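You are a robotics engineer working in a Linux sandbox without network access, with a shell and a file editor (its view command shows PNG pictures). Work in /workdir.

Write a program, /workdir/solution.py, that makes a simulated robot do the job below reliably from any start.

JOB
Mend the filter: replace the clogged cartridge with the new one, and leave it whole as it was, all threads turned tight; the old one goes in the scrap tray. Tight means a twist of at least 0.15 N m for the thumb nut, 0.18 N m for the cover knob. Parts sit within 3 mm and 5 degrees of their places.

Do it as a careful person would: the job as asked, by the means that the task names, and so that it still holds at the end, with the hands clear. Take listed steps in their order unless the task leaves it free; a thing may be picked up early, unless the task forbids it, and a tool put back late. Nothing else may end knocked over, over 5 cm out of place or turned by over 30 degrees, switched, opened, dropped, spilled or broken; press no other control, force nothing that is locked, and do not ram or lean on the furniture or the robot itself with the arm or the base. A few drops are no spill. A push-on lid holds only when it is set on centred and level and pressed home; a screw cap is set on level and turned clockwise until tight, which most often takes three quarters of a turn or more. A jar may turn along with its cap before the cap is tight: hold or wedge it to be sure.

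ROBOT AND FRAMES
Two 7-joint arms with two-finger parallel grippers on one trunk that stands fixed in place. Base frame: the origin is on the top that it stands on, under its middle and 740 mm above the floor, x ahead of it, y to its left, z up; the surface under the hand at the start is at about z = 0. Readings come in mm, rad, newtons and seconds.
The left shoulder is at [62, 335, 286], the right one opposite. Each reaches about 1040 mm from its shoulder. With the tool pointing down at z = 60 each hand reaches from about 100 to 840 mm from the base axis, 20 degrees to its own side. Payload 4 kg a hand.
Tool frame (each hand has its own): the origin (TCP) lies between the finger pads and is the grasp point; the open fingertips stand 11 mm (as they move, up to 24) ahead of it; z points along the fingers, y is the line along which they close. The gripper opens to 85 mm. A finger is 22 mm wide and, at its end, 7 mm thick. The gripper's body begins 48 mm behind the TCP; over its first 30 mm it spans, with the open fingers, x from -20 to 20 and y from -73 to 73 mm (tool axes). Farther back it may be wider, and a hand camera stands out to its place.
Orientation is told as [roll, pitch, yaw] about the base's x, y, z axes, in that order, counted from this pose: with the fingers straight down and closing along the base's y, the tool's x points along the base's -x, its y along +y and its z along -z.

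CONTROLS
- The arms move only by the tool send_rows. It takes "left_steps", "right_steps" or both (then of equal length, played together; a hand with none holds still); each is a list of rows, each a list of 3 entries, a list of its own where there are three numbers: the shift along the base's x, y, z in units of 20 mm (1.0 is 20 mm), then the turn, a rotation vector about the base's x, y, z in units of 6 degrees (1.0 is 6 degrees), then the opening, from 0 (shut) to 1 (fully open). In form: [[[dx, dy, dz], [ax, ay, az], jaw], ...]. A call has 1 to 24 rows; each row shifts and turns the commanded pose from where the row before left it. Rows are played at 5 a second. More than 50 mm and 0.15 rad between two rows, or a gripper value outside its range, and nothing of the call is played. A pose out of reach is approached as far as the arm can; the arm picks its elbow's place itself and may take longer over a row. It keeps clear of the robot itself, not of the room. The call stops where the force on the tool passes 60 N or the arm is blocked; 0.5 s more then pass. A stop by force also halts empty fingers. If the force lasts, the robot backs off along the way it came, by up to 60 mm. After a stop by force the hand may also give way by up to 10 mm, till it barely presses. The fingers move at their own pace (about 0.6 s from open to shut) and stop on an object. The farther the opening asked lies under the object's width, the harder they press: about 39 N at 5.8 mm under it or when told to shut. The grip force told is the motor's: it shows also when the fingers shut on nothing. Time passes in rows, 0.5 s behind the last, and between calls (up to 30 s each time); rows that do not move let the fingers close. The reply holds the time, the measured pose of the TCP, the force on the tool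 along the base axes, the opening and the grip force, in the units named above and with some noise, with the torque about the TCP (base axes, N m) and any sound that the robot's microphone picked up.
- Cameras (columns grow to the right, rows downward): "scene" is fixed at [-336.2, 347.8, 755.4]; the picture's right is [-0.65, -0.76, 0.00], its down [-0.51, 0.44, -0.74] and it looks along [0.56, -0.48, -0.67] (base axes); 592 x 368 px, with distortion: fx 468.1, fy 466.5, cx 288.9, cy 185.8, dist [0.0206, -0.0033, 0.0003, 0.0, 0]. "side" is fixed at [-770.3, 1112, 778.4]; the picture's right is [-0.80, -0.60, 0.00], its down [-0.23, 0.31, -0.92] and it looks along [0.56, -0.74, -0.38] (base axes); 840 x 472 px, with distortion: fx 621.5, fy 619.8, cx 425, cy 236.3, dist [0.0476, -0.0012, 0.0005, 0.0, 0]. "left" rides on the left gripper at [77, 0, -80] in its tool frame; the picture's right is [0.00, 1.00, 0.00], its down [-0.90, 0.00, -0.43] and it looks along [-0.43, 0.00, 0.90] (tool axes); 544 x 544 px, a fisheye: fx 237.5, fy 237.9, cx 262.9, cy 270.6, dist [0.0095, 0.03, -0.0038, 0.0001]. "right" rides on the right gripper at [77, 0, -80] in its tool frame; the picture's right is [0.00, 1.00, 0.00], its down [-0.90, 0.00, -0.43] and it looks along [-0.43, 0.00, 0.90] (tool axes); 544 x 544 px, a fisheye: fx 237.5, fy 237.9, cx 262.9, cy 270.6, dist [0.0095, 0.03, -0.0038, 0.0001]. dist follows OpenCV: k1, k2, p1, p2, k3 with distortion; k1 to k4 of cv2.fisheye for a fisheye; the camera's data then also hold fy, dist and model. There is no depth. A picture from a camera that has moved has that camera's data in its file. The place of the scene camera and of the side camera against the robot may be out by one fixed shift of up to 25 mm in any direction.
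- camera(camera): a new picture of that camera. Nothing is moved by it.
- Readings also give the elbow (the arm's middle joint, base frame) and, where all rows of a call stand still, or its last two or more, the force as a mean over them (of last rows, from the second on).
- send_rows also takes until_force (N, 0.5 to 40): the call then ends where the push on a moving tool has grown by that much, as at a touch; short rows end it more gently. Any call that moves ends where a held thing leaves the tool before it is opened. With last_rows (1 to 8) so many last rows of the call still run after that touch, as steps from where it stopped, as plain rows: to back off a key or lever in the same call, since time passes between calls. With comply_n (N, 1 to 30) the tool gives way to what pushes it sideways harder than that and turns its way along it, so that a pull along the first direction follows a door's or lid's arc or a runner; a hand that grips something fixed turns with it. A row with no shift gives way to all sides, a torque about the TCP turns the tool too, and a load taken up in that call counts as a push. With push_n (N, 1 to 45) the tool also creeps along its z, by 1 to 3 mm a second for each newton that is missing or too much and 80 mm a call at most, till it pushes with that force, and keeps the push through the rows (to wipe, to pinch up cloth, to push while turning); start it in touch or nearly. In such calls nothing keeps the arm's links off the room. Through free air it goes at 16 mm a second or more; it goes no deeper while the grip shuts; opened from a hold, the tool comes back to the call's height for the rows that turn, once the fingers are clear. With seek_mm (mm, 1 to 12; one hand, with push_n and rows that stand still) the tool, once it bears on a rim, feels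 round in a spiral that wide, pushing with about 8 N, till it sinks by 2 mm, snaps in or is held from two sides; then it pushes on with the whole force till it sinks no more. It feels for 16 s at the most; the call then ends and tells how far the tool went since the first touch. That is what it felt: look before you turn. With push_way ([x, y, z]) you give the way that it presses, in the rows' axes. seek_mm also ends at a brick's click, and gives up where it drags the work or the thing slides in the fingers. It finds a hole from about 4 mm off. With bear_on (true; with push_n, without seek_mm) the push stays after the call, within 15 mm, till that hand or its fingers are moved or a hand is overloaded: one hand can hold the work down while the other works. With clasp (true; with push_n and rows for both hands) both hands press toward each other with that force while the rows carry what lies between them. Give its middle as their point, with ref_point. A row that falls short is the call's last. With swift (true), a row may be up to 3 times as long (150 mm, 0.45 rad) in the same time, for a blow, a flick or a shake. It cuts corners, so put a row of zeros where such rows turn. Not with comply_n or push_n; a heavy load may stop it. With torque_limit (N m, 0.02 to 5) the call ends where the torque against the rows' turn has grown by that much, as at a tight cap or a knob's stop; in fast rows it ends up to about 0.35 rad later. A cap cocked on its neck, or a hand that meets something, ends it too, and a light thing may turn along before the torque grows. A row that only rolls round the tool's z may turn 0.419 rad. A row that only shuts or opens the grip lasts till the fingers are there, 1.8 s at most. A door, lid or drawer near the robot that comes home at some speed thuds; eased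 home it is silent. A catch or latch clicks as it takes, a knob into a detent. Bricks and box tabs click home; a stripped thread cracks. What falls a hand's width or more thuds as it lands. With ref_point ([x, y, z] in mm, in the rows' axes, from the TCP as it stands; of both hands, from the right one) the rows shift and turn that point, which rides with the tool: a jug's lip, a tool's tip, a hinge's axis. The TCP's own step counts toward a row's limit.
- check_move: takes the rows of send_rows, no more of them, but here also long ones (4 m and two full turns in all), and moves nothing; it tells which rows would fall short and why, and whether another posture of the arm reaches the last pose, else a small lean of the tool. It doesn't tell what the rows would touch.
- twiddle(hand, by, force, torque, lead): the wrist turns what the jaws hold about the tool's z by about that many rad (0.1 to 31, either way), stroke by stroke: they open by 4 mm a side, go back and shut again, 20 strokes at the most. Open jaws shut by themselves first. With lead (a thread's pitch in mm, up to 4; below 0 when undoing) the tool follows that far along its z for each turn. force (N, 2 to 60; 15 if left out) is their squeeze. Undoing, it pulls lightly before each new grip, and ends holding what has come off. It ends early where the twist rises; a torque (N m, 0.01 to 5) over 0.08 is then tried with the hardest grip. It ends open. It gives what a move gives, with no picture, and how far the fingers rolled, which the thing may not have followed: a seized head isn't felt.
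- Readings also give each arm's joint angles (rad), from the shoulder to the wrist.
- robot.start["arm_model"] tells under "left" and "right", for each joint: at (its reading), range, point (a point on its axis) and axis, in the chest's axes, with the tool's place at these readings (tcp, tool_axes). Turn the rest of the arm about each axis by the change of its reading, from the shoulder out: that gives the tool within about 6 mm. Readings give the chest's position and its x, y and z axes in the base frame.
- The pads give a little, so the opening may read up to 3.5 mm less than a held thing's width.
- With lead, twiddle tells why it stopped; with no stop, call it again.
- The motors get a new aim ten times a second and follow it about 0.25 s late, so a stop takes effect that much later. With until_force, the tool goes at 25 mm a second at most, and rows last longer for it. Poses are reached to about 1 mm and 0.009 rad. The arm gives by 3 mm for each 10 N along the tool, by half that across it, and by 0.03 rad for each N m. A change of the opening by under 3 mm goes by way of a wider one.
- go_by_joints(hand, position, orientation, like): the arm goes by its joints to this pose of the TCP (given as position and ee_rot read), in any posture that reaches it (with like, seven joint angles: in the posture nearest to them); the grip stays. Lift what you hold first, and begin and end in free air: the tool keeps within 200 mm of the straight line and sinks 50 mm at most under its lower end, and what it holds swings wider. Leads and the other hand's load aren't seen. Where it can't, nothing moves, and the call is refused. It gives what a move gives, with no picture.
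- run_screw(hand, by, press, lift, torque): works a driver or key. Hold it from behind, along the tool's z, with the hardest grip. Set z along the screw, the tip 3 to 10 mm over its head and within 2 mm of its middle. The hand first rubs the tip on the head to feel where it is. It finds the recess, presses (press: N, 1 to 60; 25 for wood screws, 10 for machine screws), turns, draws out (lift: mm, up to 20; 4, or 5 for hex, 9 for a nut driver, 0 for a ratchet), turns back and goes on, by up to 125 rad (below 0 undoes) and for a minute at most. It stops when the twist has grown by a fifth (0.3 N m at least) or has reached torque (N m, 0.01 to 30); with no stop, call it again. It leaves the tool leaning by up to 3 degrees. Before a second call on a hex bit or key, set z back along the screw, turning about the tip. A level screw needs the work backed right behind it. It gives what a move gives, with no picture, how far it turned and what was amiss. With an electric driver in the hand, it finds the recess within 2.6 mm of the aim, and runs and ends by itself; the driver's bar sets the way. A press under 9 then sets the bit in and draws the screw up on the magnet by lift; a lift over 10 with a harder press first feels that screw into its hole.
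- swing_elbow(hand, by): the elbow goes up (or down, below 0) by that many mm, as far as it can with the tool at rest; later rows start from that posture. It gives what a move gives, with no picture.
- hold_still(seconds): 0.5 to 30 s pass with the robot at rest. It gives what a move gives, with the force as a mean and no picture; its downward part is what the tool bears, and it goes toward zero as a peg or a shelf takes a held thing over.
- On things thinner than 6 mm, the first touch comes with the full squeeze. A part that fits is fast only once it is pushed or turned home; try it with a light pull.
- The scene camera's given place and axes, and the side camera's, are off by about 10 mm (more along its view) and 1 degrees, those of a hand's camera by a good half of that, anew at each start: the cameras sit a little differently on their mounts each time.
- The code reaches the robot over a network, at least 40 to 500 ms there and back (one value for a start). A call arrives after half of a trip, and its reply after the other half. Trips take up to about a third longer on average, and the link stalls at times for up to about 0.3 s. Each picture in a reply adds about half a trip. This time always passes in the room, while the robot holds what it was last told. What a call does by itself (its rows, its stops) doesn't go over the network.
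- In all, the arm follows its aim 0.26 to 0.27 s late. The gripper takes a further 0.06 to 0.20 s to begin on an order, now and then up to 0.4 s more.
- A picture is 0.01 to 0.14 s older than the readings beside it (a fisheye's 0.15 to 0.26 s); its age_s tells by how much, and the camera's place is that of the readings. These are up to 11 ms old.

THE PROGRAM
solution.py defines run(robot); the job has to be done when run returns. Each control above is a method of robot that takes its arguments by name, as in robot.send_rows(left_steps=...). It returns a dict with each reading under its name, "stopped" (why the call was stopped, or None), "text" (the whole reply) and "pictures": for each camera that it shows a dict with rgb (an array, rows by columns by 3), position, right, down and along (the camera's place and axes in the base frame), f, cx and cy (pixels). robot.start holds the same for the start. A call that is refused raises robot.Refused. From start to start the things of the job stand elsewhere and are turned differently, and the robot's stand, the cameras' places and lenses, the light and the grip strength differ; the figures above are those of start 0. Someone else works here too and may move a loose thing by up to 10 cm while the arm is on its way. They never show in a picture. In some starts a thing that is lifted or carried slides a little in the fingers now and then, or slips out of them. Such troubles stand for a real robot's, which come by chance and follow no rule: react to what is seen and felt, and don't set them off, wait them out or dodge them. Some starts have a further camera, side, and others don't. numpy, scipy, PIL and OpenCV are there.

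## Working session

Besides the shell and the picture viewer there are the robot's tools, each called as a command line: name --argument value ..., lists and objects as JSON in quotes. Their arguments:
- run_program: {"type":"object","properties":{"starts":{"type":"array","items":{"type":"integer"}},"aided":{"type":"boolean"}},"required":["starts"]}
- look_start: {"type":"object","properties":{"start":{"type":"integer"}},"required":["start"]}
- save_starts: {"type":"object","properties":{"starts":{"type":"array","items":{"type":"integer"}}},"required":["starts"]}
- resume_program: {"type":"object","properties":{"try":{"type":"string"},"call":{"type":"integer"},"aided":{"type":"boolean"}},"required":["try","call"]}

Start 0 reads:
clock: 0.0
left_position: [451.8, 85.7, 338.9]
left_ee_rot: [0.0, 0.0, 0.0]
left_wrist_force: [-0.6, -0.5, 0.6]
left_torque: [0.03, 0.01, -0.01]
left_width: 85.0
left_finger_force: 0.0
left_joint angles: [0.321, 0.387, -0.365, 1.299, 0.136, 1.478, 2.47]
left_elbow: [211.6, 286.3, 675.2]
right_position: [369.5, -273.6, 330.0]
right_ee_rot: [0.0, 0.0, 0.0]
right_wrist_force: [0.4, -0.2, -0.3]
right_torque: [0.0, 0.01, 0.01]
right_width: 85.1
right_finger_force: 0.0
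right_joint angles: [2.061, -0.56, 1.258, 1.794, 0.531, 1.541, 2.271]
right_elbow: [173.3, -517.0, 646.0]
chest position: [0.1, 0.1, 285.7]
chest axes: [[1.0, 0.0, 0.0], [0.0, 1.0, 0.0], [0.0, 0.0, 1.0]]
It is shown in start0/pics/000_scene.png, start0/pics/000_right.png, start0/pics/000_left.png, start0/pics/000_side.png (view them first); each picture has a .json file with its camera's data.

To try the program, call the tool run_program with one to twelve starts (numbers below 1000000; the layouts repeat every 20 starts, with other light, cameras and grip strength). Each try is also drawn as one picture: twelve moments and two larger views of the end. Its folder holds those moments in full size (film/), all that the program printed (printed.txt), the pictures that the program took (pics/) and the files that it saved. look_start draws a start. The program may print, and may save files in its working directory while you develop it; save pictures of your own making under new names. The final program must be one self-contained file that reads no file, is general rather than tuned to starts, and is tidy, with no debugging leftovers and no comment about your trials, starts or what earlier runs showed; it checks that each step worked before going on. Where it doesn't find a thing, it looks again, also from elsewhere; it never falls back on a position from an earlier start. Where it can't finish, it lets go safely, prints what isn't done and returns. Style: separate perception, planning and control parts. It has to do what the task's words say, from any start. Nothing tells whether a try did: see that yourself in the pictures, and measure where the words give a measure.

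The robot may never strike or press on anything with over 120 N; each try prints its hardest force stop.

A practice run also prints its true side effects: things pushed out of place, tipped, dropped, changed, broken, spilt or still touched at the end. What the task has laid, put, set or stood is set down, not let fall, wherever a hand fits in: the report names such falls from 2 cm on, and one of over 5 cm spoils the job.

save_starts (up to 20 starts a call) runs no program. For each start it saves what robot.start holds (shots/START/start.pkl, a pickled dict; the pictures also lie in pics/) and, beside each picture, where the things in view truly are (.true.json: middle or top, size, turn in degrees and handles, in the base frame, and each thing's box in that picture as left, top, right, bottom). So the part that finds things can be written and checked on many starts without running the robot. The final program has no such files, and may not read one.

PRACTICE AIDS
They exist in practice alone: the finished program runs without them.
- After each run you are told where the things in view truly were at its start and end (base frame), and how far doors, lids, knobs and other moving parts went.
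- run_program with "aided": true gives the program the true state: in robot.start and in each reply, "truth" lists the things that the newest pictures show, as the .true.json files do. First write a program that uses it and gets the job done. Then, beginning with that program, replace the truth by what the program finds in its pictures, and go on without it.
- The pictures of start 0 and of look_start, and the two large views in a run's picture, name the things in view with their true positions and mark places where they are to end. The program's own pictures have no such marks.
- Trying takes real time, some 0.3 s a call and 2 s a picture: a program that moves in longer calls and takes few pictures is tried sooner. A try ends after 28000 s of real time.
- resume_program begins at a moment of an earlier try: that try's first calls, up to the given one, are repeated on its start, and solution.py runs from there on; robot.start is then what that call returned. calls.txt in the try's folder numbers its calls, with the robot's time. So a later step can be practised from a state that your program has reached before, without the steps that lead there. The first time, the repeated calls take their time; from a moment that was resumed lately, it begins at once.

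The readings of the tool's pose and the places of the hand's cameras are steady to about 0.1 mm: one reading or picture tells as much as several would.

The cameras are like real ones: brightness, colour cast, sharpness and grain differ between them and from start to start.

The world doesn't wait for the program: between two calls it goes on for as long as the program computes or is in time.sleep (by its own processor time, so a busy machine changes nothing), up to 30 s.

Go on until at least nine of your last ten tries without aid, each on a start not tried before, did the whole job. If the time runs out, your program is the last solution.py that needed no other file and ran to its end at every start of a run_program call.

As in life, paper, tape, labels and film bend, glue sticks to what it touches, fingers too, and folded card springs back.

```bash
cd /workdir; ls -laR . | head -60; cat start0/pics/*.json; nproc; free -g; python3 -V; pip list 2>/dev/null
```

```text
.:
total 16
drwxr-xr-x  4 agent agent 4096 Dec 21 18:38 .
drwxr-xr-x 22 root  root  4096 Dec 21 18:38 ..
drwxr-xr-x  2 agent agent 4096 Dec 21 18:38 pics
drwxr-xr-x  3 agent agent 4096 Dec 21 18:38 start0

./pics:
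total 8
drwxr-xr-x 2 agent agent 4096 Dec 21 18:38 .
drwxr-xr-x 4 agent agent 4096 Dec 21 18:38 ..

./start0:
total 12
drwxr-xr-x 3 agent agent 4096 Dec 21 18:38 .
drwxr-xr-x 4 agent agent 4096 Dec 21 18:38 ..
drwxr-xr-x 2 agent agent 4096 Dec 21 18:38 pics

./start0/pics:
total 1500
drwxr-xr-x 2 agent agent   4096 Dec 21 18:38 .
drwxr-xr-x 3 agent agent   4096 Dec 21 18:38 ..
-rw-r--r-- 1 agent agent    266 Jan  1  1970 000_left.json
-rw-r--r-- 1 agent agent 347086 Jan  1  1970 000_left.png
-rw-r--r-- 1 agent agent    267 Jan  1  1970 000_right.json
-rw-r--r-- 1 agent agent 353874 Jan  1  1970 000_right.png
-rw-r--r-- 1 agent agent    271 Jan  1  1970 000_scene.json
-rw-r--r-- 1 agent agent 290854 Jan  1  1970 000_scene.png
-rw-r--r-- 1 agent agent    272 Jan  1  1970 000_side.json
-rw-r--r-- 1 agent agent 508673 Jan  1  1970 000_side.png
{"position": [374.3, 86.4, 418.8], "right": [0.0009, 1.0, -0.0003], "down": [0.9025, -0.0007, 0.4307], "along": [0.4307, -0.0006, -0.9025], "f": 237.5, "cx": 262.9, "cy": 270.6, "fy": 237.9, "dist": [0.0095, 0.03, -0.0038, 0.0001], "model": "fisheye", "age_s": 0.19}{"position": [292.0, -273.1, 410.4], "right": [0.0007, 1.0, 0.0001], "down": [0.9021, -0.0007, 0.4315], "along": [0.4315, -0.0003, -0.9021], "f": 237.5, "cx": 262.9, "cy": 270.6, "fy": 237.9, "dist": [0.0095, 0.03, -0.0038, 0.0001], "model": "fisheye", "age_s": 0.19}{"position": [-336.2, 347.8, 755.4], "right": [-0.6526, -0.7577, 0.0], "down": [-0.5105, 0.4397, -0.739], "along": [0.5599, -0.4822, -0.6738], "f": 468.1, "cx": 288.9, "cy": 185.8, "fy": 466.5, "dist": [0.0206, -0.0033, 0.0003, 0.0, 0], "model": "radial", "age_s": 0.079}{"position": [-770.3, 1112.0, 778.4], "right": [-0.7986, -0.6018, 0.0], "down": [-0.2301, 0.3054, -0.924], "along": [0.5561, -0.7379, -0.3824], "f":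 621.5, "cx": 425.0, "cy": 236.3, "fy": 619.8, "dist": [0.0476, -0.0012, 0.0005, 0.0, 0], "model": "radial", "age_s": 0.099}2
               total        used        free      shared  buff/cache   available
Mem:               3           0           3           0           0           3
Swap:              0           0           0
Python 3.13.15
```

View /workdir/start0/pics/000_scene.png

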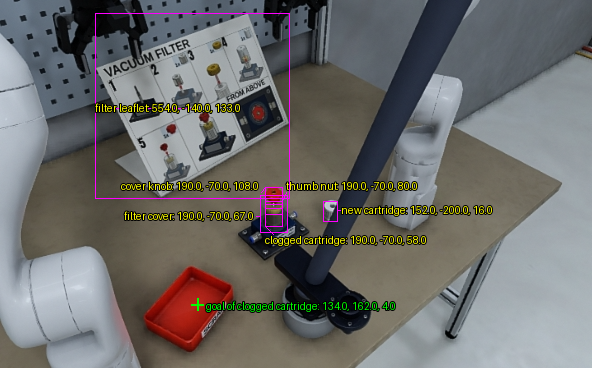

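View /workdir/start0/pics/000_right.png

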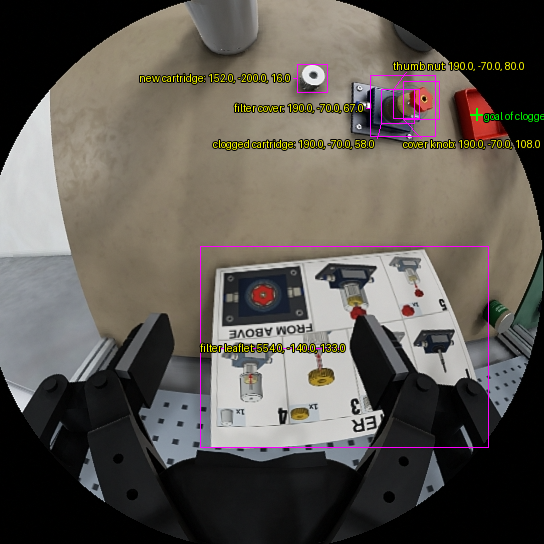

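View /workdir/start0/pics/000_left.png

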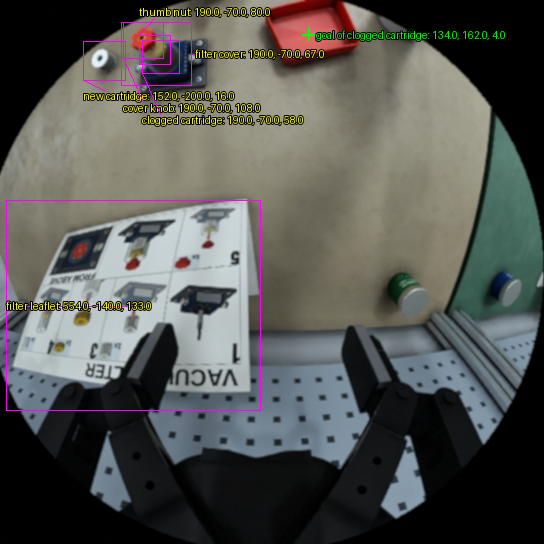

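View /workdir/start0/pics/000_side.png

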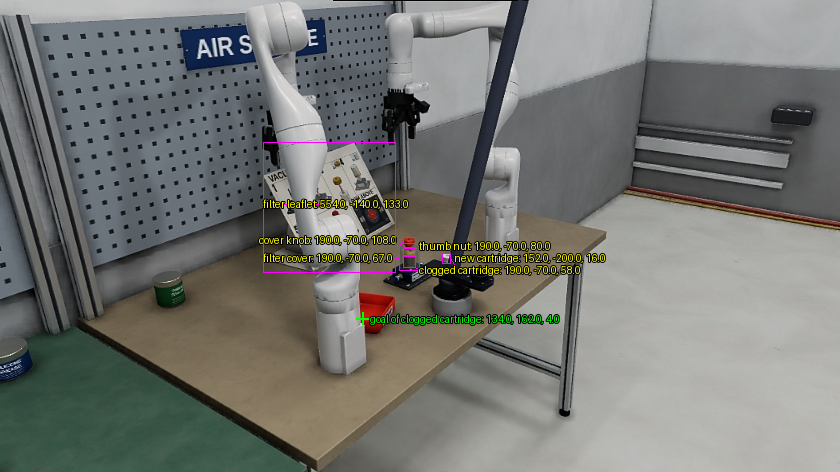

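save_starts --starts '[0,1,2,3,4,5,6,7,8,9,10,11,12,13,14,15,16,17,18,19]'

```text
shots/0: start.pkl, pics/000_scene.true.json, pics/000_right.true.json, pics/000_left.true.json, pics/000_side.true.json
shots/1: start.pkl, pics/000_scene.true.json, pics/000_right.true.json, pics/000_left.true.json, pics/000_side.true.json
shots/2: start.pkl, pics/000_scene.true.json, pics/000_right.true.json, pics/000_left.true.json, pics/000_side.true.json
shots/3: start.pkl, pics/000_scene.true.json, pics/000_right.true.json, pics/000_left.true.json, pics/000_side.true.json
shots/4: start.pkl, pics/000_scene.true.json, pics/000_right.true.json, pics/000_left.true.json, pics/000_side.true.json
shots/5: start.pkl, pics/000_scene.true.json, pics/000_right.true.json, pics/000_left.true.json, pics/000_side.true.json
shots/6: start.pkl, pics/000_scene.true.json, pics/000_right.true.json, pics/000_left.true.json, pics/000_side.true.json
shots/7: start.pkl, pics/000_scene.true.json, pics/000_right.true.json, pics/000_left.true.json, pics/000_side.true.json
shots/8: start.pkl, pics/000_scene.true.json, pics/000_right.true.json, pics/000_left.true.json, pics/000_side.true.json
shots/9: start.pkl, pics/000_scene.true.json, pics/000_right.true.json, pics/000_left.true.json, pics/000_side.true.json
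shots/10: start.pkl, pics/000_scene.true.json, pics/000_right.true.json, pics/000_left.true.json, pics/000_side.true.json
shots/11: start.pkl, pics/000_scene.true.json, pics/000_right.true.json, pics/000_left.true.json, pics/000_side.true.json
shots/12: start.pkl, pics/000_scene.true.json, pics/000_right.true.json, pics/000_left.true.json, pics/000_side.true.json
shots/13: start.pkl, pics/000_scene.true.json, pics/000_right.true.json, pics/000_left.true.json, pics/000_side.true.json
shots/14: start.pkl, pics/000_scene.true.json, pics/000_right.true.json, pics/000_left.true.json, pics/000_side.true.json
shots/15: start.pkl, pics/000_scene.true.json, pics/000_right.true.json, pics/000_left.true.json, pics/000_side.true.json
shots/16: start.pkl, pics/000_scene.true.json, pics/000_right.true.json, pics/000_left.true.json, pics/000_side.true.json
shots/17: start.pkl, pics/000_scene.true.json, pics/000_right.true.json, pics/000_left.true.json, pics/000_side.true.json
shots/18: start.pkl, pics/000_scene.true.json, pics/000_right.true.json, pics/000_left.true.json, pics/000_side.true.json
shots/19: start.pkl, pics/000_scene.true.json, pics/000_right.true.json, pics/000_left.true.json, pics/000_side.true.json
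```

```bash
cd /workdir; ls shots shots/0 shots/0/pics; cat shots/0/pics/*.true.json; python3 -c "
import pickle
d=pickle.load(open('shots/0/start.pkl','rb'))
for k,v in d.items():
    if k=='pictures':
        for c,p in v.items(): print(c,{a:(b if a!='rgb' else b.shape) for a,b in p.items()})
    else: print(k,v)
"
```

```text
shots:
0
1
10
11
12
13
14
15
16
17
18
19
2
3
4
5
6
7
8
9

shots/0:
pics
start.pkl

shots/0/pics:
000_left.json
000_left.png
000_left.true.json
000_right.json
000_right.png
000_right.true.json
000_scene.json
000_scene.png
000_scene.true.json
000_side.json
000_side.png
000_side.true.json
{"time_s": 0.0, "things": [{"name": "new cartridge", "centre": [152.0, -200.0, 16.0], "size": [34.0, 34.0, 32.0], "yaw": -1.0, "tilt": 0, "foot_top_z": [0.0, 32.0], "box": [83, 41, 125, 80]}, {"name": "filter cover", "centre": [190.0, -70.0, 67.0], "size": [52.0, 52.0, 61.0], "yaw": -90.0, "tilt": 0, "foot_top_z": [36.0, 97.0], "box": [121, 22, 191, 85]}, {"name": "thumb nut", "centre": [190.0, -70.0, 80.0], "size": [32.0, 32.0, 12.0], "yaw": -90.0, "tilt": 0, "foot_top_z": [74.0, 86.0], "box": [139, 35, 170, 64]}, {"name": "cover knob", "centre": [190.0, -70.0, 108.0], "size": [29.0, 34.0, 22.0], "yaw": -90.0, "tilt": 0, "foot_top_z": [97.0, 119.0], "box": [123, 22, 163, 58]}, {"name": "clogged cartridge", "centre": [190.0, -70.0, 58.0], "size": [34.0, 34.0, 32.0], "yaw": -90.0, "tilt": 0, "foot_top_z": [42.0, 74.0], "box": [142, 40, 179, 73]}, {"name": "vac scrap", "top": [134.0, 162.0, 4.0], "size": [124.0, 94.0], "yaw": -69.0}, {"name": "filter leaflet", "centre": [554.0, -140.0, 133.0], "size": [420.0, 193.0, 265.0], "yaw": -83.0, "tilt": 0, "foot_top_z": [0.0, 265.0], "box": [6, 200, 260, 410]}]}{"time_s": 0.0, "things": [{"name": "new cartridge", "centre":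 [152.0, -200.0, 16.0], "size": [34.0, 34.0, 32.0], "yaw": -1.0, "tilt": 0, "foot_top_z": [0.0, 32.0], "box": [297, 64, 327, 92]}, {"name": "filter cover", "centre": [190.0, -70.0, 67.0], "size": [52.0, 52.0, 61.0], "yaw": -90.0, "tilt": 0, "foot_top_z": [36.0, 97.0], "box": [370, 75, 435, 136]}, {"name": "thumb nut", "centre": [190.0, -70.0, 80.0], "size": [32.0, 32.0, 12.0], "yaw": -90.0, "tilt": 0, "foot_top_z": [74.0, 86.0], "box": [393, 89, 419, 118]}, {"name": "cover knob", "centre": [190.0, -70.0, 108.0], "size": [29.0, 34.0, 22.0], "yaw": -90.0, "tilt": 0, "foot_top_z": [97.0, 119.0], "box": [403, 81, 439, 119]}, {"name": "clogged cartridge", "centre": [190.0, -70.0, 58.0], "size": [34.0, 34.0, 32.0], "yaw": -90.0, "tilt": 0, "foot_top_z": [42.0, 74.0], "box": [381, 89, 414, 123]}, {"name": "vac scrap", "top": [134.0, 162.0, 4.0], "size": [124.0, 94.0], "yaw": -69.0}, {"name": "filter leaflet", "centre": [554.0, -140.0, 133.0], "size": [420.0, 193.0, 265.0], "yaw": -83.0, "tilt": 0, "foot_top_z": [0.0, 265.0], "box": [200, 246, 488, 447]}]}{"time_s": 0.0, "things": [{"name": "new cartridge", "centre": [152.0, -200.0, 16.0], "size": [34.0, 34.0, 32.0], "yaw": -1.0, "tilt": 0, "foot_top_z": [0.0, 32.0], "box": [323, 201, 337, 221]}, {"name": "filter cover", "centre": [190.0, -70.0, 67.0], "size": [52.0, 52.0, 61.0], "yaw": -90.0, "tilt": 0, "foot_top_z": [36.0, 97.0], "box": [260, 195, 287, 232]}, {"name": "thumb nut", "centre": [190.0, -70.0, 80.0], "size": [32.0, 32.0, 12.0], "yaw": -90.0, "tilt": 0, "foot_top_z": [74.0, 86.0], "box": [265, 201, 282, 214]}, {"name": "cover knob", "centre": [190.0, -70.0, 108.0], "size": [29.0, 34.0, 22.0], "yaw": -90.0, "tilt": 0, "foot_top_z": [97.0, 119.0], "box": [265, 187, 282, 204]}, {"name": "clogged cartridge", "centre": [190.0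, -70.0, 58.0], "size": [34.0, 34.0, 32.0], "yaw": -90.0, "tilt": 0, "foot_top_z": [42.0, 74.0], "box": [265, 208, 282, 226]}, {"name": "vac scrap", "top": [134.0, 162.0, 4.0], "size": [124.0, 94.0], "yaw": -69.0}, {"name": "filter leaflet", "centre": [554.0, -140.0, 133.0], "size": [420.0, 193.0, 265.0], "yaw": -83.0, "tilt": 0, "foot_top_z": [0.0, 265.0], "box": [95, 13, 289, 198]}]}{"time_s": 0.0, "things": [{"name": "new cartridge", "centre": [152.0, -200.0, 16.0], "size": [34.0, 34.0, 32.0], "yaw": -1.0, "tilt": 0, "foot_top_z": [0.0, 32.0], "box": [442, 253, 450, 263]}, {"name": "filter cover", "centre": [190.0, -70.0, 67.0], "size": [52.0, 52.0, 61.0], "yaw": -90.0, "tilt": 0, "foot_top_z": [36.0, 97.0], "box": [399, 243, 419, 270]}, {"name": "thumb nut", "centre": [190.0, -70.0, 80.0], "size": [32.0, 32.0, 12.0], "yaw": -90.0, "tilt": 0, "foot_top_z": [74.0, 86.0], "box": [403, 248, 415, 256]}, {"name": "cover knob", "centre": [190.0, -70.0, 108.0], "size": [29.0, 34.0, 22.0], "yaw": -90.0, "tilt": 0, "foot_top_z": [97.0, 119.0], "box": [403, 237, 415, 247]}, {"name": "clogged cartridge", "centre": [190.0, -70.0, 58.0], "size": [34.0, 34.0, 32.0], "yaw": -90.0, "tilt": 0, "foot_top_z": [42.0, 74.0], "box": [403, 255, 415, 267]}, {"name": "vac scrap", "top": [134.0, 162.0, 4.0], "size": [124.0, 94.0], "yaw": -69.0}, {"name": "filter leaflet", "centre": [554.0, -140.0, 133.0], "size": [420.0, 193.0, 265.0], "yaw": -83.0, "tilt": 0, "foot_top_z": [0.0, 265.0], "box": [263, 142, 395, 272]}]}stopped None
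text clock: 0.0
left_position: [451.8, 85.7, 338.9]
left_ee_rot: [0.0, 0.0, 0.0]
left_wrist_force: [-0.6, -0.5, 0.6]
left_torque: [0.03, 0.01, -0.01]
left_width: 85.0
left_finger_force: 0.0
left_joint angles: [0.321, 0.387, -0.365, 1.299, 0.136, 1.478, 2.47]
left_elbow: [211.6, 286.3, 675.2]
right_position: [369.5, -273.6, 330.0]
right_ee_rot: [0.0, 0.0, 0.0]
right_wrist_force: [0.4, -0.2, -0.3]
right_torque: [0.0, 0.01, 0.01]
right_width: 85.1
right_finger_force: 0.0
right_joint angles: [2.061, -0.56, 1.258, 1.794, 0.531, 1.541, 2.271]
right_elbow: [173.3, -517.0, 646.0]
chest position: [0.1, 0.1, 285.7]
chest axes: [[1.0, 0.0, 0.0], [0.0, 1.0, 0.0], [0.0, 0.0, 1.0]]
clock 0.0
left_position [451.8, 85.7, 338.9]
left_ee_rot [0.0, 0.0, 0.0]
left_wrist_force [-0.6, -0.5, 0.6]
left_torque [0.03, 0.01, -0.01]
left_width 85.0
left_finger_force 0.0
left_joint angles [0.321, 0.387, -0.365, 1.299, 0.136, 1.478, 2.47]
left_elbow [211.6, 286.3, 675.2]
right_position [369.5, -273.6, 330.0]
right_ee_rot [0.0, 0.0, 0.0]
right_wrist_force [0.4, -0.2, -0.3]
right_torque [0.0, 0.01, 0.01]
right_width 85.1
right_finger_force 0.0
right_joint angles [2.061, -0.56, 1.258, 1.794, 0.531, 1.541, 2.271]
right_elbow [173.3, -517.0, 646.0]
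chest position [0.1, 0.1, 285.7]
chest axes [[1.0, 0.0, 0.0], [0.0, 1.0, 0.0], [0.0, 0.0, 1.0]]
scene {'position': array([-336.2,  347.8,  755.4]), 'right': array([-0.6526, -0.7577,  0.    ]), 'down': array([-0.5105,  0.4397, -0.739 ]), 'along': array([ 0.5599, -0.4822, -0.6738]), 'f': 468.1, 'cx': 288.9, 'cy': 185.8, 'fy': 466.5, 'dist': array([ 0.0206, -0.0033,  0.0003,  0.    ,  0.    ]), 'model': 'radial', 'age_s': 0.079, 'rgb': (368, 592, 3)}
right {'position': array([ 292. , -273.1,  410.4]), 'right': array([7.e-04, 1.e+00, 1.e-04]), 'down': array([ 9.021e-01, -7.000e-04,  4.315e-01]), 'along': array([ 4.315e-01, -3.000e-04, -9.021e-01]), 'f': 237.5, 'cx': 262.9, 'cy': 270.6, 'fy': 237.9, 'dist': array([ 0.0095,  0.03  , -0.0038,  0.0001]), 'model': 'fisheye', 'age_s': 0.19, 'rgb': (544, 544, 3)}
left {'position': array([374.3,  86.4, 418.8]), 'right': array([ 9.e-04,  1.e+00, -3.e-04]), 'down': array([ 9.025e-01, -7.000e-04,  4.307e-01]), 'along': array([ 4.307e-01, -6.000e-04, -9.025e-01]), 'f': 237.5, 'cx': 262.9, 'cy': 270.6, 'fy': 237.9, 'dist': array([ 0.0095,  0.03  , -0.0038,  0.0001]), 'model': 'fisheye', 'age_s': 0.19, 'rgb': (544, 544, 3)}
side {'position': array([-770.3, 1112. ,  778.4]), 'right': array([-0.7986, -0.6018,  0.    ]), 'down': array([-0.2301,  0.3054, -0.924 ]), 'along': array([ 0.5561, -0.7379, -0.3824]), 'f': 621.5, 'cx': 425.0, 'cy': 236.3, 'fy': 619.8, 'dist': array([ 0.0476, -0.0012,  0.0005,  0.    ,  0.    ]), 'model': 'radial', 'age_s': 0.099, 'rgb': (472, 840, 3)}
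arm_model {'left': {'at': [0.32044, 0.38781, -0.36408, 1.2987, 0.13561, 1.47899, 2.46947], 'range': [[-3.05433, 3.05433], [-2.19911, 2.19911], [-3.05433, 3.05433], [0.03491, 2.53073], [-3.05433, 3.05433], [-2.04204, 2.04204], [-3.05433, 3.05433]], 'point': [[60.0, 330.0, -128.3], [61.7, 335.1, 0.0], [139.2, 316.1, 194.8], [210.8, 286.0, 390.4], [369.4, 151.8, 372.2], [451.8, 86.0, 362.5], [451.7, 85.8, 195.0]], 'axis': [[0.0, 0.0, -1.0], [0.315, 0.9491, 0.0], [0.3589, -0.1191, 0.9258], [0.6072, 0.783, -0.1346], [0.7792, -0.62, -0.0916], [0.6226, 0.7825, 0.0], [0.0001, -0.0001, -1.0]], 'slides': [False, False, False, False, False, False, False], 'tcp': [451.7, 85.8, 53.0], 'tool_axes': [[-1.0, 0.0, -0.0001], [0.0, 1.0, -0.0001], [0.0001, -0.0001, -1.0]]}, 'right': {'at': [2.06123, -0.55955, 1.25908, 1.79455, 0.53023, 1.54095, 2.27067], 'range': [[-3.05433, 3.05433], [-2.19911, 2.19911], [-3.05433, 3.05433], [0.03491, 2.53073], [-3.05433, 3.05433], [-2.04204, 2.04204], [-3.05433, 3.05433]], 'point': [[60.0, -330.0, -128.3], [64.7, -327.5, 0.0], [123.0, -423.0, 178.3], [171.4, -517.9, 359.8], [301.5, -354.9, 356.9], [369.5, -273.8, 353.8], [369.5, -273.6, 186.4]], 'axis': [[0.0, 0.0, 1.0], [-0.8822, -0.471, 0.0], [-0.25, 0.4683, -0.8475], [-0.6505, 0.5671, 0.5053], [-0.6438, -0.7646, 0.0293], [-0.7649, 0.6441, -0.0002], [-0.0005, -0.0002, 1.0]], 'slides': [False, False, False, False, False, False, False], 'tcp': [369.5, -273.6, 44.3], 'tool_axes': [[-1.0, -0.0001, -0.0005], [-0.0001, 1.0, 0.0002], [0.0005, 0.0002, -1.0]]}}
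```

```bash
cd /workdir; cat > summ.py <<'E'
import json,glob,pickle,numpy as np
for s in range(20):
    T={}
    for f in glob.glob(f'shots/{s}/pics/*.true.json'):
        for t in json.load(open(f))['things']: T[t['name']]=t
    d=pickle.load(open(f'shots/{s}/start.pkl','rb'))
    print('==',s,list(d['pictures']),'L',d['left_position'],d['left_ee_rot'],'R',d['right_position'],d['right_ee_rot'],d['chest position'], 'scene',d['pictures']['scene']['position'])
    for n,t in sorted(T.items()):
        print('   ',n,t.get('centre',t.get('top')),t['size'],t['yaw'],t.get('foot_top_z'))
E
python3 summ.py
```

```text
== 0 ['scene', 'right', 'left', 'side'] L [451.8, 85.7, 338.9] [0.0, 0.0, 0.0] R [369.5, -273.6, 330.0] [0.0, 0.0, 0.0] [0.1, 0.1, 285.7] scene [-336.2  347.8  755.4]
    clogged cartridge [190.0, -70.0, 58.0] [34.0, 34.0, 32.0] -90.0 [42.0, 74.0]
    cover knob [190.0, -70.0, 108.0] [29.0, 34.0, 22.0] -90.0 [97.0, 119.0]
    filter cover [190.0, -70.0, 67.0] [52.0, 52.0, 61.0] -90.0 [36.0, 97.0]
    filter leaflet [554.0, -140.0, 133.0] [420.0, 193.0, 265.0] -83.0 [0.0, 265.0]
    new cartridge [152.0, -200.0, 16.0] [34.0, 34.0, 32.0] -1.0 [0.0, 32.0]
    thumb nut [190.0, -70.0, 80.0] [32.0, 32.0, 12.0] -90.0 [74.0, 86.0]
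    vac scrap [134.0, 162.0, 4.0] [124.0, 94.0] -69.0 None
== 1 ['scene', 'right', 'left', 'side'] L [393.7, 563.4, 373.3] [0.0, 0.0, 0.0] R [374.9, 32.2, 314.5] [0.0, 0.0, 0.0] [-0.1, 0.0, 285.7] scene [-241.8  147.3  794.4]
    clogged cartridge [297.0, 240.0, 58.0] [34.0, 34.0, 32.0] -135.0 [42.0, 74.0]
    cover knob [297.0, 240.0, 108.0] [29.0, 34.0, 22.0] -135.0 [97.0, 119.0]
    filter cover [297.0, 240.0, 67.0] [52.0, 52.0, 61.0] -135.0 [36.0, 97.0]
    filter leaflet [407.0, 31.0, 133.0] [420.0, 193.0, 265.0] -126.0 [0.0, 265.0]
    new cartridge [252.0, 336.0, 16.0] [34.0, 34.0, 32.0] -116.0 [0.0, 32.0]
    scrap tray [373.0, 387.0, 18.0] [130.0, 100.0, 35.0] -107.0 [0.0, 35.0]
    thumb nut [297.0, 240.0, 80.0] [32.0, 32.0, 12.0] -135.0 [74.0, 86.0]
    vac scrap [373.0, 387.0, 4.0] [124.0, 94.0] -107.0 None
== 2 ['scene', 'right', 'left', 'side'] L [372.6, 504.2, 340.6] [0.0, 0.0, 0.0] R [374.4, 34.0, 273.8] [0.0, 0.0, -0.002] [-0.0, 0.2, 285.9] scene [ -59.3 -244.   692.8]
    clogged cartridge [240.0, 130.0, 58.0] [34.0, 34.0, 32.0] -90.0 [42.0, 74.0]
    cover knob [240.0, 130.0, 108.0] [29.0, 34.0, 22.0] -90.0 [97.0, 119.0]
    filter cover [240.0, 130.0, 67.0] [52.0, 52.0, 61.0] -90.0 [36.0, 97.0]
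    filter leaflet [608.0, 141.0, 133.0] [420.0, 193.0, 265.0] -102.0 [0.0, 265.0]
    new cartridge [323.0, 60.0, 16.0] [34.0, 34.0, 32.0] -177.0 [0.0, 32.0]
    scrap tray [287.0, 388.0, 18.0] [130.0, 100.0, 35.0] -104.0 [0.0, 35.0]
    thread sealant tin [655.0, 590.0, 38.0] [68.0, 68.0, 75.0] -76.0 [0.0, 75.0]
    thumb nut [240.0, 130.0, 80.0] [32.0, 32.0, 12.0] -90.0 [74.0, 86.0]
    vac scrap [287.0, 388.0, 4.0] [124.0, 94.0] -104.0 None
== 3 ['scene', 'right', 'left', 'side'] L [457.4, -45.4, 370.2] [0.0, 0.0, 0.0] R [349.6, -520.5, 346.9] [0.002, -0.003, 0.0] [-0.0, 0.1, 285.8] scene [-99.9 348.1 730.1]
    clogged cartridge [240.0, -220.0, 58.0] [34.0, 34.0, 32.0] -90.0 [42.0, 74.0]
    cover knob [240.0, -220.0, 108.0] [29.0, 34.0, 22.0] -90.0 [97.0, 119.0]
    filter cover [240.0, -220.0, 67.0] [52.0, 52.0, 61.0] -90.0 [36.0, 97.0]
    filter leaflet [597.0, -278.0, 133.0] [420.0, 193.0, 265.0] -78.0 [0.0, 265.0]
    new cartridge [127.0, -183.0, 16.0] [34.0, 34.0, 32.0] -140.0 [0.0, 32.0]
    thumb nut [240.0, -220.0, 80.0] [32.0, 32.0, 12.0] -90.0 [74.0, 86.0]
    vac scrap [137.0, -2.0, 4.0] [124.0, 94.0] -100.0 None
== 4 ['scene', 'right', 'left', 'side'] L [374.9, 438.6, 317.8] [0.0, 0.0, 0.0] R [375.0, 30.9, 338.4] [0.0, 0.0, 0.0] [-0.2, -0.1, 285.9] scene [737.6 805.4 669.4]
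    clogged cartridge [297.0, 240.0, 58.0] [34.0, 34.0, 32.0] -135.0 [42.0, 74.0]
    cover knob [297.0, 240.0, 108.0] [29.0, 34.0, 22.0] -135.0 [97.0, 119.0]
    filter cover [297.0, 240.0, 67.0] [52.0, 52.0, 61.0] -135.0 [36.0, 97.0]
    filter leaflet [539.0, 102.0, 133.0] [420.0, 193.0, 265.0] -155.0 [0.0, 265.0]
    new cartridge [124.0, 190.0, 16.0] [34.0, 34.0, 32.0] 108.0 [0.0, 32.0]
    scrap tray [391.0, 473.0, 18.0] [130.0, 100.0, 35.0] -127.0 [0.0, 35.0]
    thumb nut [297.0, 240.0, 80.0] [32.0, 32.0, 12.0] -135.0 [74.0, 86.0]
    vac scrap [391.0, 473.0, 4.0] [124.0, 94.0] -127.0 None
== 5 ['scene', 'right', 'left', 'side'] L [458.9, 27.3, 402.0] [0.0, 0.0, 0.0] R [357.2, -289.4, 392.7] [0.0, 0.0, 0.0] [0.0, -0.0, 285.5] scene [-521.1 -735.1  880.5]
    clogged cartridge [190.0, -70.0, 58.0] [34.0, 34.0, 32.0] -90.0 [42.0, 74.0]
    cover knob [190.0, -70.0, 108.0] [29.0, 34.0, 22.0] -90.0 [97.0, 119.0]
    filter cover [190.0, -70.0, 67.0] [52.0, 52.0, 61.0] -90.0 [36.0, 97.0]
    filter leaflet [551.0, -196.0, 133.0] [420.0, 193.0, 265.0] -101.0 [0.0, 265.0]
    new cartridge [81.0, -201.0, 16.0] [34.0, 34.0, 32.0] 129.0 [0.0, 32.0]
    thumb nut [190.0, -70.0, 80.0] [32.0, 32.0, 12.0] -90.0 [74.0, 86.0]
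    vac scrap [261.0, 150.0, 4.0] [124.0, 94.0] -55.0 None
== 6 ['scene', 'right', 'left', 'side'] L [380.9, 535.0, 369.6] [0.0, 0.0, 0.0] R [369.1, 73.1, 313.0] [0.0, 0.0, 0.0] [0.1, 0.1, 285.8] scene [-312.3  200.4  810. ]
    clogged cartridge [297.0, 240.0, 58.0] [34.0, 34.0, 32.0] -135.0 [42.0, 74.0]
    cover knob [297.0, 240.0, 108.0] [29.0, 34.0, 22.0] -135.0 [97.0, 119.0]
    filter cover [297.0, 240.0, 67.0] [52.0, 52.0, 61.0] -135.0 [36.0, 97.0]
    filter leaflet [367.0, 36.0, 133.0] [420.0, 193.0, 265.0] -130.0 [0.0, 265.0]
    new cartridge [77.0, 215.0, 16.0] [34.0, 34.0, 32.0] -95.0 [0.0, 32.0]
    scrap tray [509.0, 373.0, 18.0] [130.0, 100.0, 35.0] -158.0 [0.0, 35.0]
    thumb nut [297.0, 240.0, 80.0] [32.0, 32.0, 12.0] -135.0 [74.0, 86.0]
    vac scrap [509.0, 373.0, 4.0] [124.0, 94.0] -158.0 None
== 7 ['scene', 'right', 'left', 'side'] L [313.1, 444.4, 400.3] [0.0, 0.0, 0.0] R [369.9, 67.4, 348.1] [0.0, 0.0, 0.0] [0.1, -0.0, 285.9] scene [-1015.2   194.5  1243.3]
    clogged cartridge [226.0, 170.0, 58.0] [34.0, 34.0, 32.0] -135.0 [42.0, 74.0]
    cover knob [226.0, 170.0, 108.0] [29.0, 34.0, 22.0] -135.0 [97.0, 119.0]
    filter cover [226.0, 170.0, 67.0] [52.0, 52.0, 61.0] -135.0 [36.0, 97.0]
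    filter leaflet [435.0, -104.0, 133.0] [420.0, 193.0, 265.0] -145.0 [0.0, 265.0]
    new cartridge [-4.0, 267.0, 16.0] [34.0, 34.0, 32.0] 165.0 [0.0, 32.0]
    scrap tray [362.0, 274.0, 18.0] [130.0, 100.0, 35.0] -105.0 [0.0, 35.0]
    thumb nut [226.0, 170.0, 80.0] [32.0, 32.0, 12.0] -135.0 [74.0, 86.0]
    vac scrap [362.0, 274.0, 4.0] [124.0, 94.0] -105.0 None
== 8 ['scene', 'right', 'left', 'side'] L [449.7, 436.8, 383.4] [0.002, 0.0, 0.0] R [373.0, -49.5, 321.7] [0.0, 0.0, -0.002] [0.1, -0.1, 285.8] scene [-445.1 -400.8 1129.6]
    clogged cartridge [190.0, 30.0, 58.0] [34.0, 34.0, 32.0] -90.0 [42.0, 74.0]
    cover knob [190.0, 30.0, 108.0] [29.0, 34.0, 22.0] -90.0 [97.0, 119.0]
    filter cover [190.0, 30.0, 67.0] [52.0, 52.0, 61.0] -90.0 [36.0, 97.0]
    filter leaflet [545.0, -45.0, 133.0] [420.0, 193.0, 265.0] -108.0 [0.0, 265.0]
    new cartridge [32.0, -86.0, 16.0] [34.0, 34.0, 32.0] 107.0 [0.0, 32.0]
    thread sealant tin [605.0, 490.0, 38.0] [68.0, 68.0, 75.0] -76.0 [0.0, 75.0]
    thumb nut [190.0, 30.0, 80.0] [32.0, 32.0, 12.0] -90.0 [74.0, 86.0]
    vac scrap [251.0, 268.0, 4.0] [124.0, 94.0] -95.0 None
== 9 ['scene', 'right', 'left', 'side'] L [376.1, 539.7, 387.1] [0.0, 0.0, 0.0] R [373.4, 47.2, 353.2] [0.002, 0.002, -0.002] [0.1, 0.0, 285.9] scene [-471.4  597.1  666.9]
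    clogged cartridge [140.0, 130.0, 58.0] [34.0, 34.0, 32.0] -90.0 [42.0, 74.0]
    cover knob [140.0, 130.0, 108.0] [29.0, 34.0, 22.0] -90.0 [97.0, 119.0]
    filter cover [140.0, 130.0, 67.0] [52.0, 52.0, 61.0] -90.0 [36.0, 97.0]
    filter leaflet [462.0, 24.0, 133.0] [420.0, 193.0, 265.0] -75.0 [0.0, 265.0]
    new cartridge [131.0, -133.0, 16.0] [34.0, 34.0, 32.0] -48.0 [0.0, 32.0]
    scrap tray [210.0, 371.0, 18.0] [130.0, 100.0, 35.0] -94.0 [0.0, 35.0]
    thread sealant tin [555.0, 590.0, 38.0] [68.0, 68.0, 75.0] -76.0 [0.0, 75.0]
    thumb nut [140.0, 130.0, 80.0] [32.0, 32.0, 12.0] -90.0 [74.0, 86.0]
    vac scrap [210.0, 371.0, 4.0] [124.0, 94.0] -94.0 None
== 10 ['scene', 'right', 'left', 'side'] L [437.3, 612.4, 296.8] [0.0, 0.0, 0.0] R [373.6, 45.2, 354.2] [0.002, 0.0, -0.002] [-0.0, -0.2, 285.7] scene [ 106.8 1021.4  638.1]
    clogged cartridge [190.0, 80.0, 58.0] [34.0, 34.0, 32.0] -90.0 [42.0, 74.0]
    cover knob [190.0, 80.0, 108.0] [29.0, 34.0, 22.0] -90.0 [97.0, 119.0]
    filter cover [190.0, 80.0, 67.0] [52.0, 52.0, 61.0] -90.0 [36.0, 97.0]
    filter leaflet [506.0, 145.0, 133.0] [420.0, 193.0, 265.0] -70.0 [0.0, 265.0]
    new cartridge [299.0, 73.0, 16.0] [34.0, 34.0, 32.0] 175.0 [0.0, 32.0]
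    silicone grease tin [605.0, 910.0, 30.0] [82.0, 82.0, 60.0] -104.0 [0.0, 60.0]
    thread sealant tin [605.0, 540.0, 38.0] [68.0, 68.0, 75.0] -76.0 [0.0, 75.0]
    thumb nut [190.0, 80.0, 80.0] [32.0, 32.0, 12.0] -90.0 [74.0, 86.0]
    vac scrap [192.0, 317.0, 4.0] [124.0, 94.0] -74.0 None
== 11 ['scene', 'right', 'left', 'side'] L [358.0, 492.7, 337.6] [0.0, 0.0, 0.0] R [374.6, 35.3, 320.5] [0.002, 0.0, 0.0] [-0.1, -0.1, 285.9] scene [-612.2   53.8  921.3]
    clogged cartridge [297.0, 240.0, 58.0] [34.0, 34.0, 32.0] -135.0 [42.0, 74.0]
    cover knob [297.0, 240.0, 108.0] [29.0, 34.0, 22.0] -135.0 [97.0, 119.0]
    filter cover [297.0, 240.0, 67.0] [52.0, 52.0, 61.0] -135.0 [36.0, 97.0]
    filter leaflet [459.0, -34.0, 133.0] [420.0, 193.0, 265.0] -124.0 [0.0, 265.0]
    new cartridge [222.0, 115.0, 16.0] [34.0, 34.0, 32.0] -136.0 [0.0, 32.0]
    scrap tray [444.0, 461.0, 18.0] [130.0, 100.0, 35.0] -114.0 [0.0, 35.0]
    thumb nut [297.0, 240.0, 80.0] [32.0, 32.0, 12.0] -135.0 [74.0, 86.0]
    vac scrap [444.0, 461.0, 4.0] [124.0, 94.0] -114.0 None
== 12 ['scene', 'right', 'left', 'side'] L [454.1, -72.4, 392.7] [0.0, 0.0, -0.002] R [440.5, -547.8, 362.0] [0.0, 0.0, 0.0] [-0.0, -0.1, 285.8] scene [  4.9 354.5 844.2]
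    clogged cartridge [190.0, -170.0, 58.0] [34.0, 34.0, 32.0] -90.0 [42.0, 74.0]
    cover knob [190.0, -170.0, 108.0] [29.0, 34.0, 22.0] -90.0 [97.0, 119.0]
    filter cover [190.0, -170.0, 67.0] [52.0, 52.0, 61.0] -90.0 [36.0, 97.0]
    filter leaflet [529.0, -306.0, 133.0] [420.0, 193.0, 265.0] -98.0 [0.0, 265.0]
    new cartridge [267.0, -226.0, 16.0] [34.0, 34.0, 32.0] 36.0 [0.0, 32.0]
    thumb nut [190.0, -170.0, 80.0] [32.0, 32.0, 12.0] -90.0 [74.0, 86.0]
    vac scrap [188.0, 78.0, 4.0] [124.0, 94.0] -69.0 None
== 13 ['scene', 'right', 'left', 'side'] L [398.1, 433.6, 308.9] [0.0, 0.0, 0.0] R [375.4, 23.7, 274.0] [0.0, 0.0, 0.0] [-0.0, 0.1, 285.9] scene [-233.6  103.3  699.3]
    clogged cartridge [297.0, 240.0, 58.0] [34.0, 34.0, 32.0] -135.0 [42.0, 74.0]
    cover knob [297.0, 240.0, 108.0] [29.0, 34.0, 22.0] -135.0 [97.0, 119.0]
    filter cover [297.0, 240.0, 67.0] [52.0, 52.0, 61.0] -135.0 [36.0, 97.0]
    filter leaflet [454.0, 100.0, 133.0] [420.0, 193.0, 265.0] -128.0 [0.0, 265.0]
    new cartridge [172.0, 233.0, 16.0] [34.0, 34.0, 32.0] 28.0 [0.0, 32.0]
    scrap tray [336.0, 453.0, 18.0] [130.0, 100.0, 35.0] -135.0 [0.0, 35.0]
    thumb nut [297.0, 240.0, 80.0] [32.0, 32.0, 12.0] -135.0 [74.0, 86.0]
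    vac scrap [336.0, 453.0, 4.0] [124.0, 94.0] -135.0 None
== 14 ['scene', 'right', 'left', 'side'] L [398.3, 370.1, 318.5] [0.0, -0.002, -0.002] R [458.2, -40.7, 363.2] [0.001, -0.002, -0.002] [-0.1, -0.0, 285.8] scene [ 34.  733.4 637.5]
    clogged cartridge [240.0, 80.0, 58.0] [34.0, 34.0, 32.0] -90.0 [42.0, 74.0]
    cover knob [240.0, 80.0, 108.0] [29.0, 34.0, 22.0] -90.0 [97.0, 119.0]
    filter cover [240.0, 80.0, 67.0] [52.0, 52.0, 61.0] -90.0 [36.0, 97.0]
    filter leaflet [494.0, 56.0, 133.0] [420.0, 193.0, 265.0] -94.0 [0.0, 265.0]
    new cartridge [212.0, -187.0, 16.0] [34.0, 34.0, 32.0] -38.0 [0.0, 32.0]
    scrap tray [296.0, 310.0, 18.0] [130.0, 100.0, 35.0] -79.0 [0.0, 35.0]
    thread sealant tin [655.0, 540.0, 38.0] [68.0, 68.0, 75.0] -76.0 [0.0, 75.0]
    thumb nut [240.0, 80.0, 80.0] [32.0, 32.0, 12.0] -90.0 [74.0, 86.0]
    vac scrap [296.0, 310.0, 4.0] [124.0, 94.0] -79.0 None
== 15 ['scene', 'right', 'left', 'side'] L [366.8, 508.5, 321.7] [0.0, 0.0, 0.0] R [372.6, 52.5, 273.9] [0.0, 0.0, 0.0] [-0.0, 0.1, 285.9] scene [-379.   118.7  727.6]
    clogged cartridge [297.0, 240.0, 58.0] [34.0, 34.0, 32.0] -135.0 [42.0, 74.0]
    cover knob [297.0, 240.0, 108.0] [29.0, 34.0, 22.0] -135.0 [97.0, 119.0]
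    filter cover [297.0, 240.0, 67.0] [52.0, 52.0, 61.0] -135.0 [36.0, 97.0]
    filter leaflet [539.0, 18.0, 133.0] [420.0, 193.0, 265.0] -128.0 [0.0, 265.0]
    new cartridge [31.0, 103.0, 16.0] [34.0, 34.0, 32.0] -90.0 [0.0, 32.0]
    scrap tray [379.0, 433.0, 18.0] [130.0, 100.0, 35.0] -169.0 [0.0, 35.0]
    thumb nut [297.0, 240.0, 80.0] [32.0, 32.0, 12.0] -135.0 [74.0, 86.0]
    vac scrap [379.0, 433.0, 4.0] [124.0, 94.0] -169.0 None
== 16 ['scene', 'right', 'left', 'side'] L [540.0, -61.0, 328.8] [0.0, 0.0, 0.0] R [401.2, -585.0, 367.8] [0.0, 0.0, 0.0] [-0.2, 0.1, 285.9] scene [-662.4 -250.6  918.4]
    clogged cartridge [255.0, -198.0, 58.0] [34.0, 34.0, 32.0] -45.0 [42.0, 74.0]
    cover knob [255.0, -198.0, 108.0] [29.0, 34.0, 22.0] -45.0 [97.0, 119.0]
    filter cover [255.0, -198.0, 67.0] [52.0, 52.0, 61.0] -45.0 [36.0, 97.0]
    filter leaflet [523.0, -93.0, 133.0] [420.0, 193.0, 265.0] -44.0 [0.0, 265.0]
    new cartridge [358.0, -156.0, 16.0] [34.0, 34.0, 32.0] -94.0 [0.0, 32.0]
    thumb nut [255.0, -198.0, 80.0] [32.0, 32.0, 12.0] -45.0 [74.0, 86.0]
    vac scrap [151.0, 50.0, 4.0] [124.0, 94.0] -59.0 None
== 17 ['scene', 'right', 'left', 'side'] L [382.3, 470.0, 360.5] [0.0, 0.0, 0.0] R [373.0, 46.4, 320.5] [0.0, -0.002, 0.0] [0.1, -0.1, 285.8] scene [-1000.    241.2  1116. ]
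    clogged cartridge [297.0, 240.0, 58.0] [34.0, 34.0, 32.0] -135.0 [42.0, 74.0]
    cover knob [297.0, 240.0, 108.0] [29.0, 34.0, 22.0] -135.0 [97.0, 119.0]
    filter cover [297.0, 240.0, 67.0] [52.0, 52.0, 61.0] -135.0 [36.0, 97.0]
    filter leaflet [455.0, 97.0, 133.0] [420.0, 193.0, 265.0] -137.0 [0.0, 265.0]
    new cartridge [37.0, 140.0, 16.0] [34.0, 34.0, 32.0] 32.0 [0.0, 32.0]
    scrap tray [412.0, 478.0, 18.0] [130.0, 100.0, 35.0] -110.0 [0.0, 35.0]
    thumb nut [297.0, 240.0, 80.0] [32.0, 32.0, 12.0] -135.0 [74.0, 86.0]
    vac scrap [412.0, 478.0, 4.0] [124.0, 94.0] -110.0 None
== 18 ['scene', 'right', 'left', 'side'] L [368.0, 78.1, 387.8] [0.0, 0.0, 0.0] R [353.2, -294.2, 392.3] [0.0, 0.0, 0.0] [0.1, -0.0, 285.6] scene [-171.7 -362.6  824.5]
    clogged cartridge [190.0, -70.0, 58.0] [34.0, 34.0, 32.0] -90.0 [42.0, 74.0]
    cover knob [190.0, -70.0, 108.0] [29.0, 34.0, 22.0] -90.0 [97.0, 119.0]
    filter cover [190.0, -70.0, 67.0] [52.0, 52.0, 61.0] -90.0 [36.0, 97.0]
    filter leaflet [506.0, 32.0, 133.0] [420.0, 193.0, 265.0] -99.0 [0.0, 265.0]
    new cartridge [178.0, -211.0, 16.0] [34.0, 34.0, 32.0] -22.0 [0.0, 32.0]
    scrap tray [197.0, 160.0, 18.0] [130.0, 100.0, 35.0] -124.0 [0.0, 35.0]
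    thumb nut [190.0, -70.0, 80.0] [32.0, 32.0, 12.0] -90.0 [74.0, 86.0]
    vac scrap [197.0, 160.0, 4.0] [124.0, 94.0] -124.0 None
== 19 ['scene', 'right', 'left', 'side'] L [413.4, 452.9, 302.6] [-0.004, -0.002, 0.0] R [374.1, 39.6, 344.5] [0.002, 0.0, 0.0] [-0.1, 0.2, 285.8] scene [414.5 849.3 628.8]
    clogged cartridge [297.0, 240.0, 58.0] [34.0, 34.0, 32.0] -135.0 [42.0, 74.0]
    cover knob [297.0, 240.0, 108.0] [29.0, 34.0, 22.0] -135.0 [97.0, 119.0]
    filter cover [297.0, 240.0, 67.0] [52.0, 52.0, 61.0] -135.0 [36.0, 97.0]
    filter leaflet [391.0, -22.0, 133.0] [420.0, 193.0, 265.0] -144.0 [0.0, 265.0]
    new cartridge [245.0, 90.0, 16.0] [34.0, 34.0, 32.0] -106.0 [0.0, 32.0]
    scrap tray [418.0, 328.0, 18.0] [130.0, 100.0, 35.0] -142.0 [0.0, 35.0]
    thumb nut [297.0, 240.0, 80.0] [32.0, 32.0, 12.0] -135.0 [74.0, 86.0]
    vac scrap [418.0, 328.0, 4.0] [124.0, 94.0] -142.0 None
```

```bash
cd /workdir; mkdir -p v; cat > mont.py <<'E'
import cv2,numpy as np,sys
def mont(ims,cols,scale=1.0):
    ims=[cv2.resize(i,None,fx=scale,fy=scale,interpolation=cv2.INTER_CUBIC if scale>1 else cv2.INTER_AREA) if scale!=1 else i for i in ims]
    h=max(i.shape[0] for i in ims);w=max(i.shape[1] for i in ims)
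    rows=(len(ims)+cols-1)//cols
    M=np.zeros((rows*h,cols*w,3),np.uint8)
    for k,i in enumerate(ims):
        M[(k//cols)*h:(k//cols)*h+i.shape[0],(k%cols)*w:(k%cols)*w+i.shape[1]]=i
    return M
if __name__=='__main__':
    out,cols,scale=sys.argv[1],int(sys.argv[2]),float(sys.argv[3])
    cv2.imwrite(out,mont([cv2.imread(f) for f in sys.argv[4:]],cols,scale))
E
python3 mont.py v/scene_a.png 3 1 $(for s in 0 1 2 3 4 5 6 7 8 9 10 11; do echo shots/$s/pics/000_scene.png; done)
python3 mont.py v/scene_b.png 3 1 $(for s in 12 13 14 15 16 17 18 19; do echo shots/$s/pics/000_scene.png; done)
```

```text
(no output)
```

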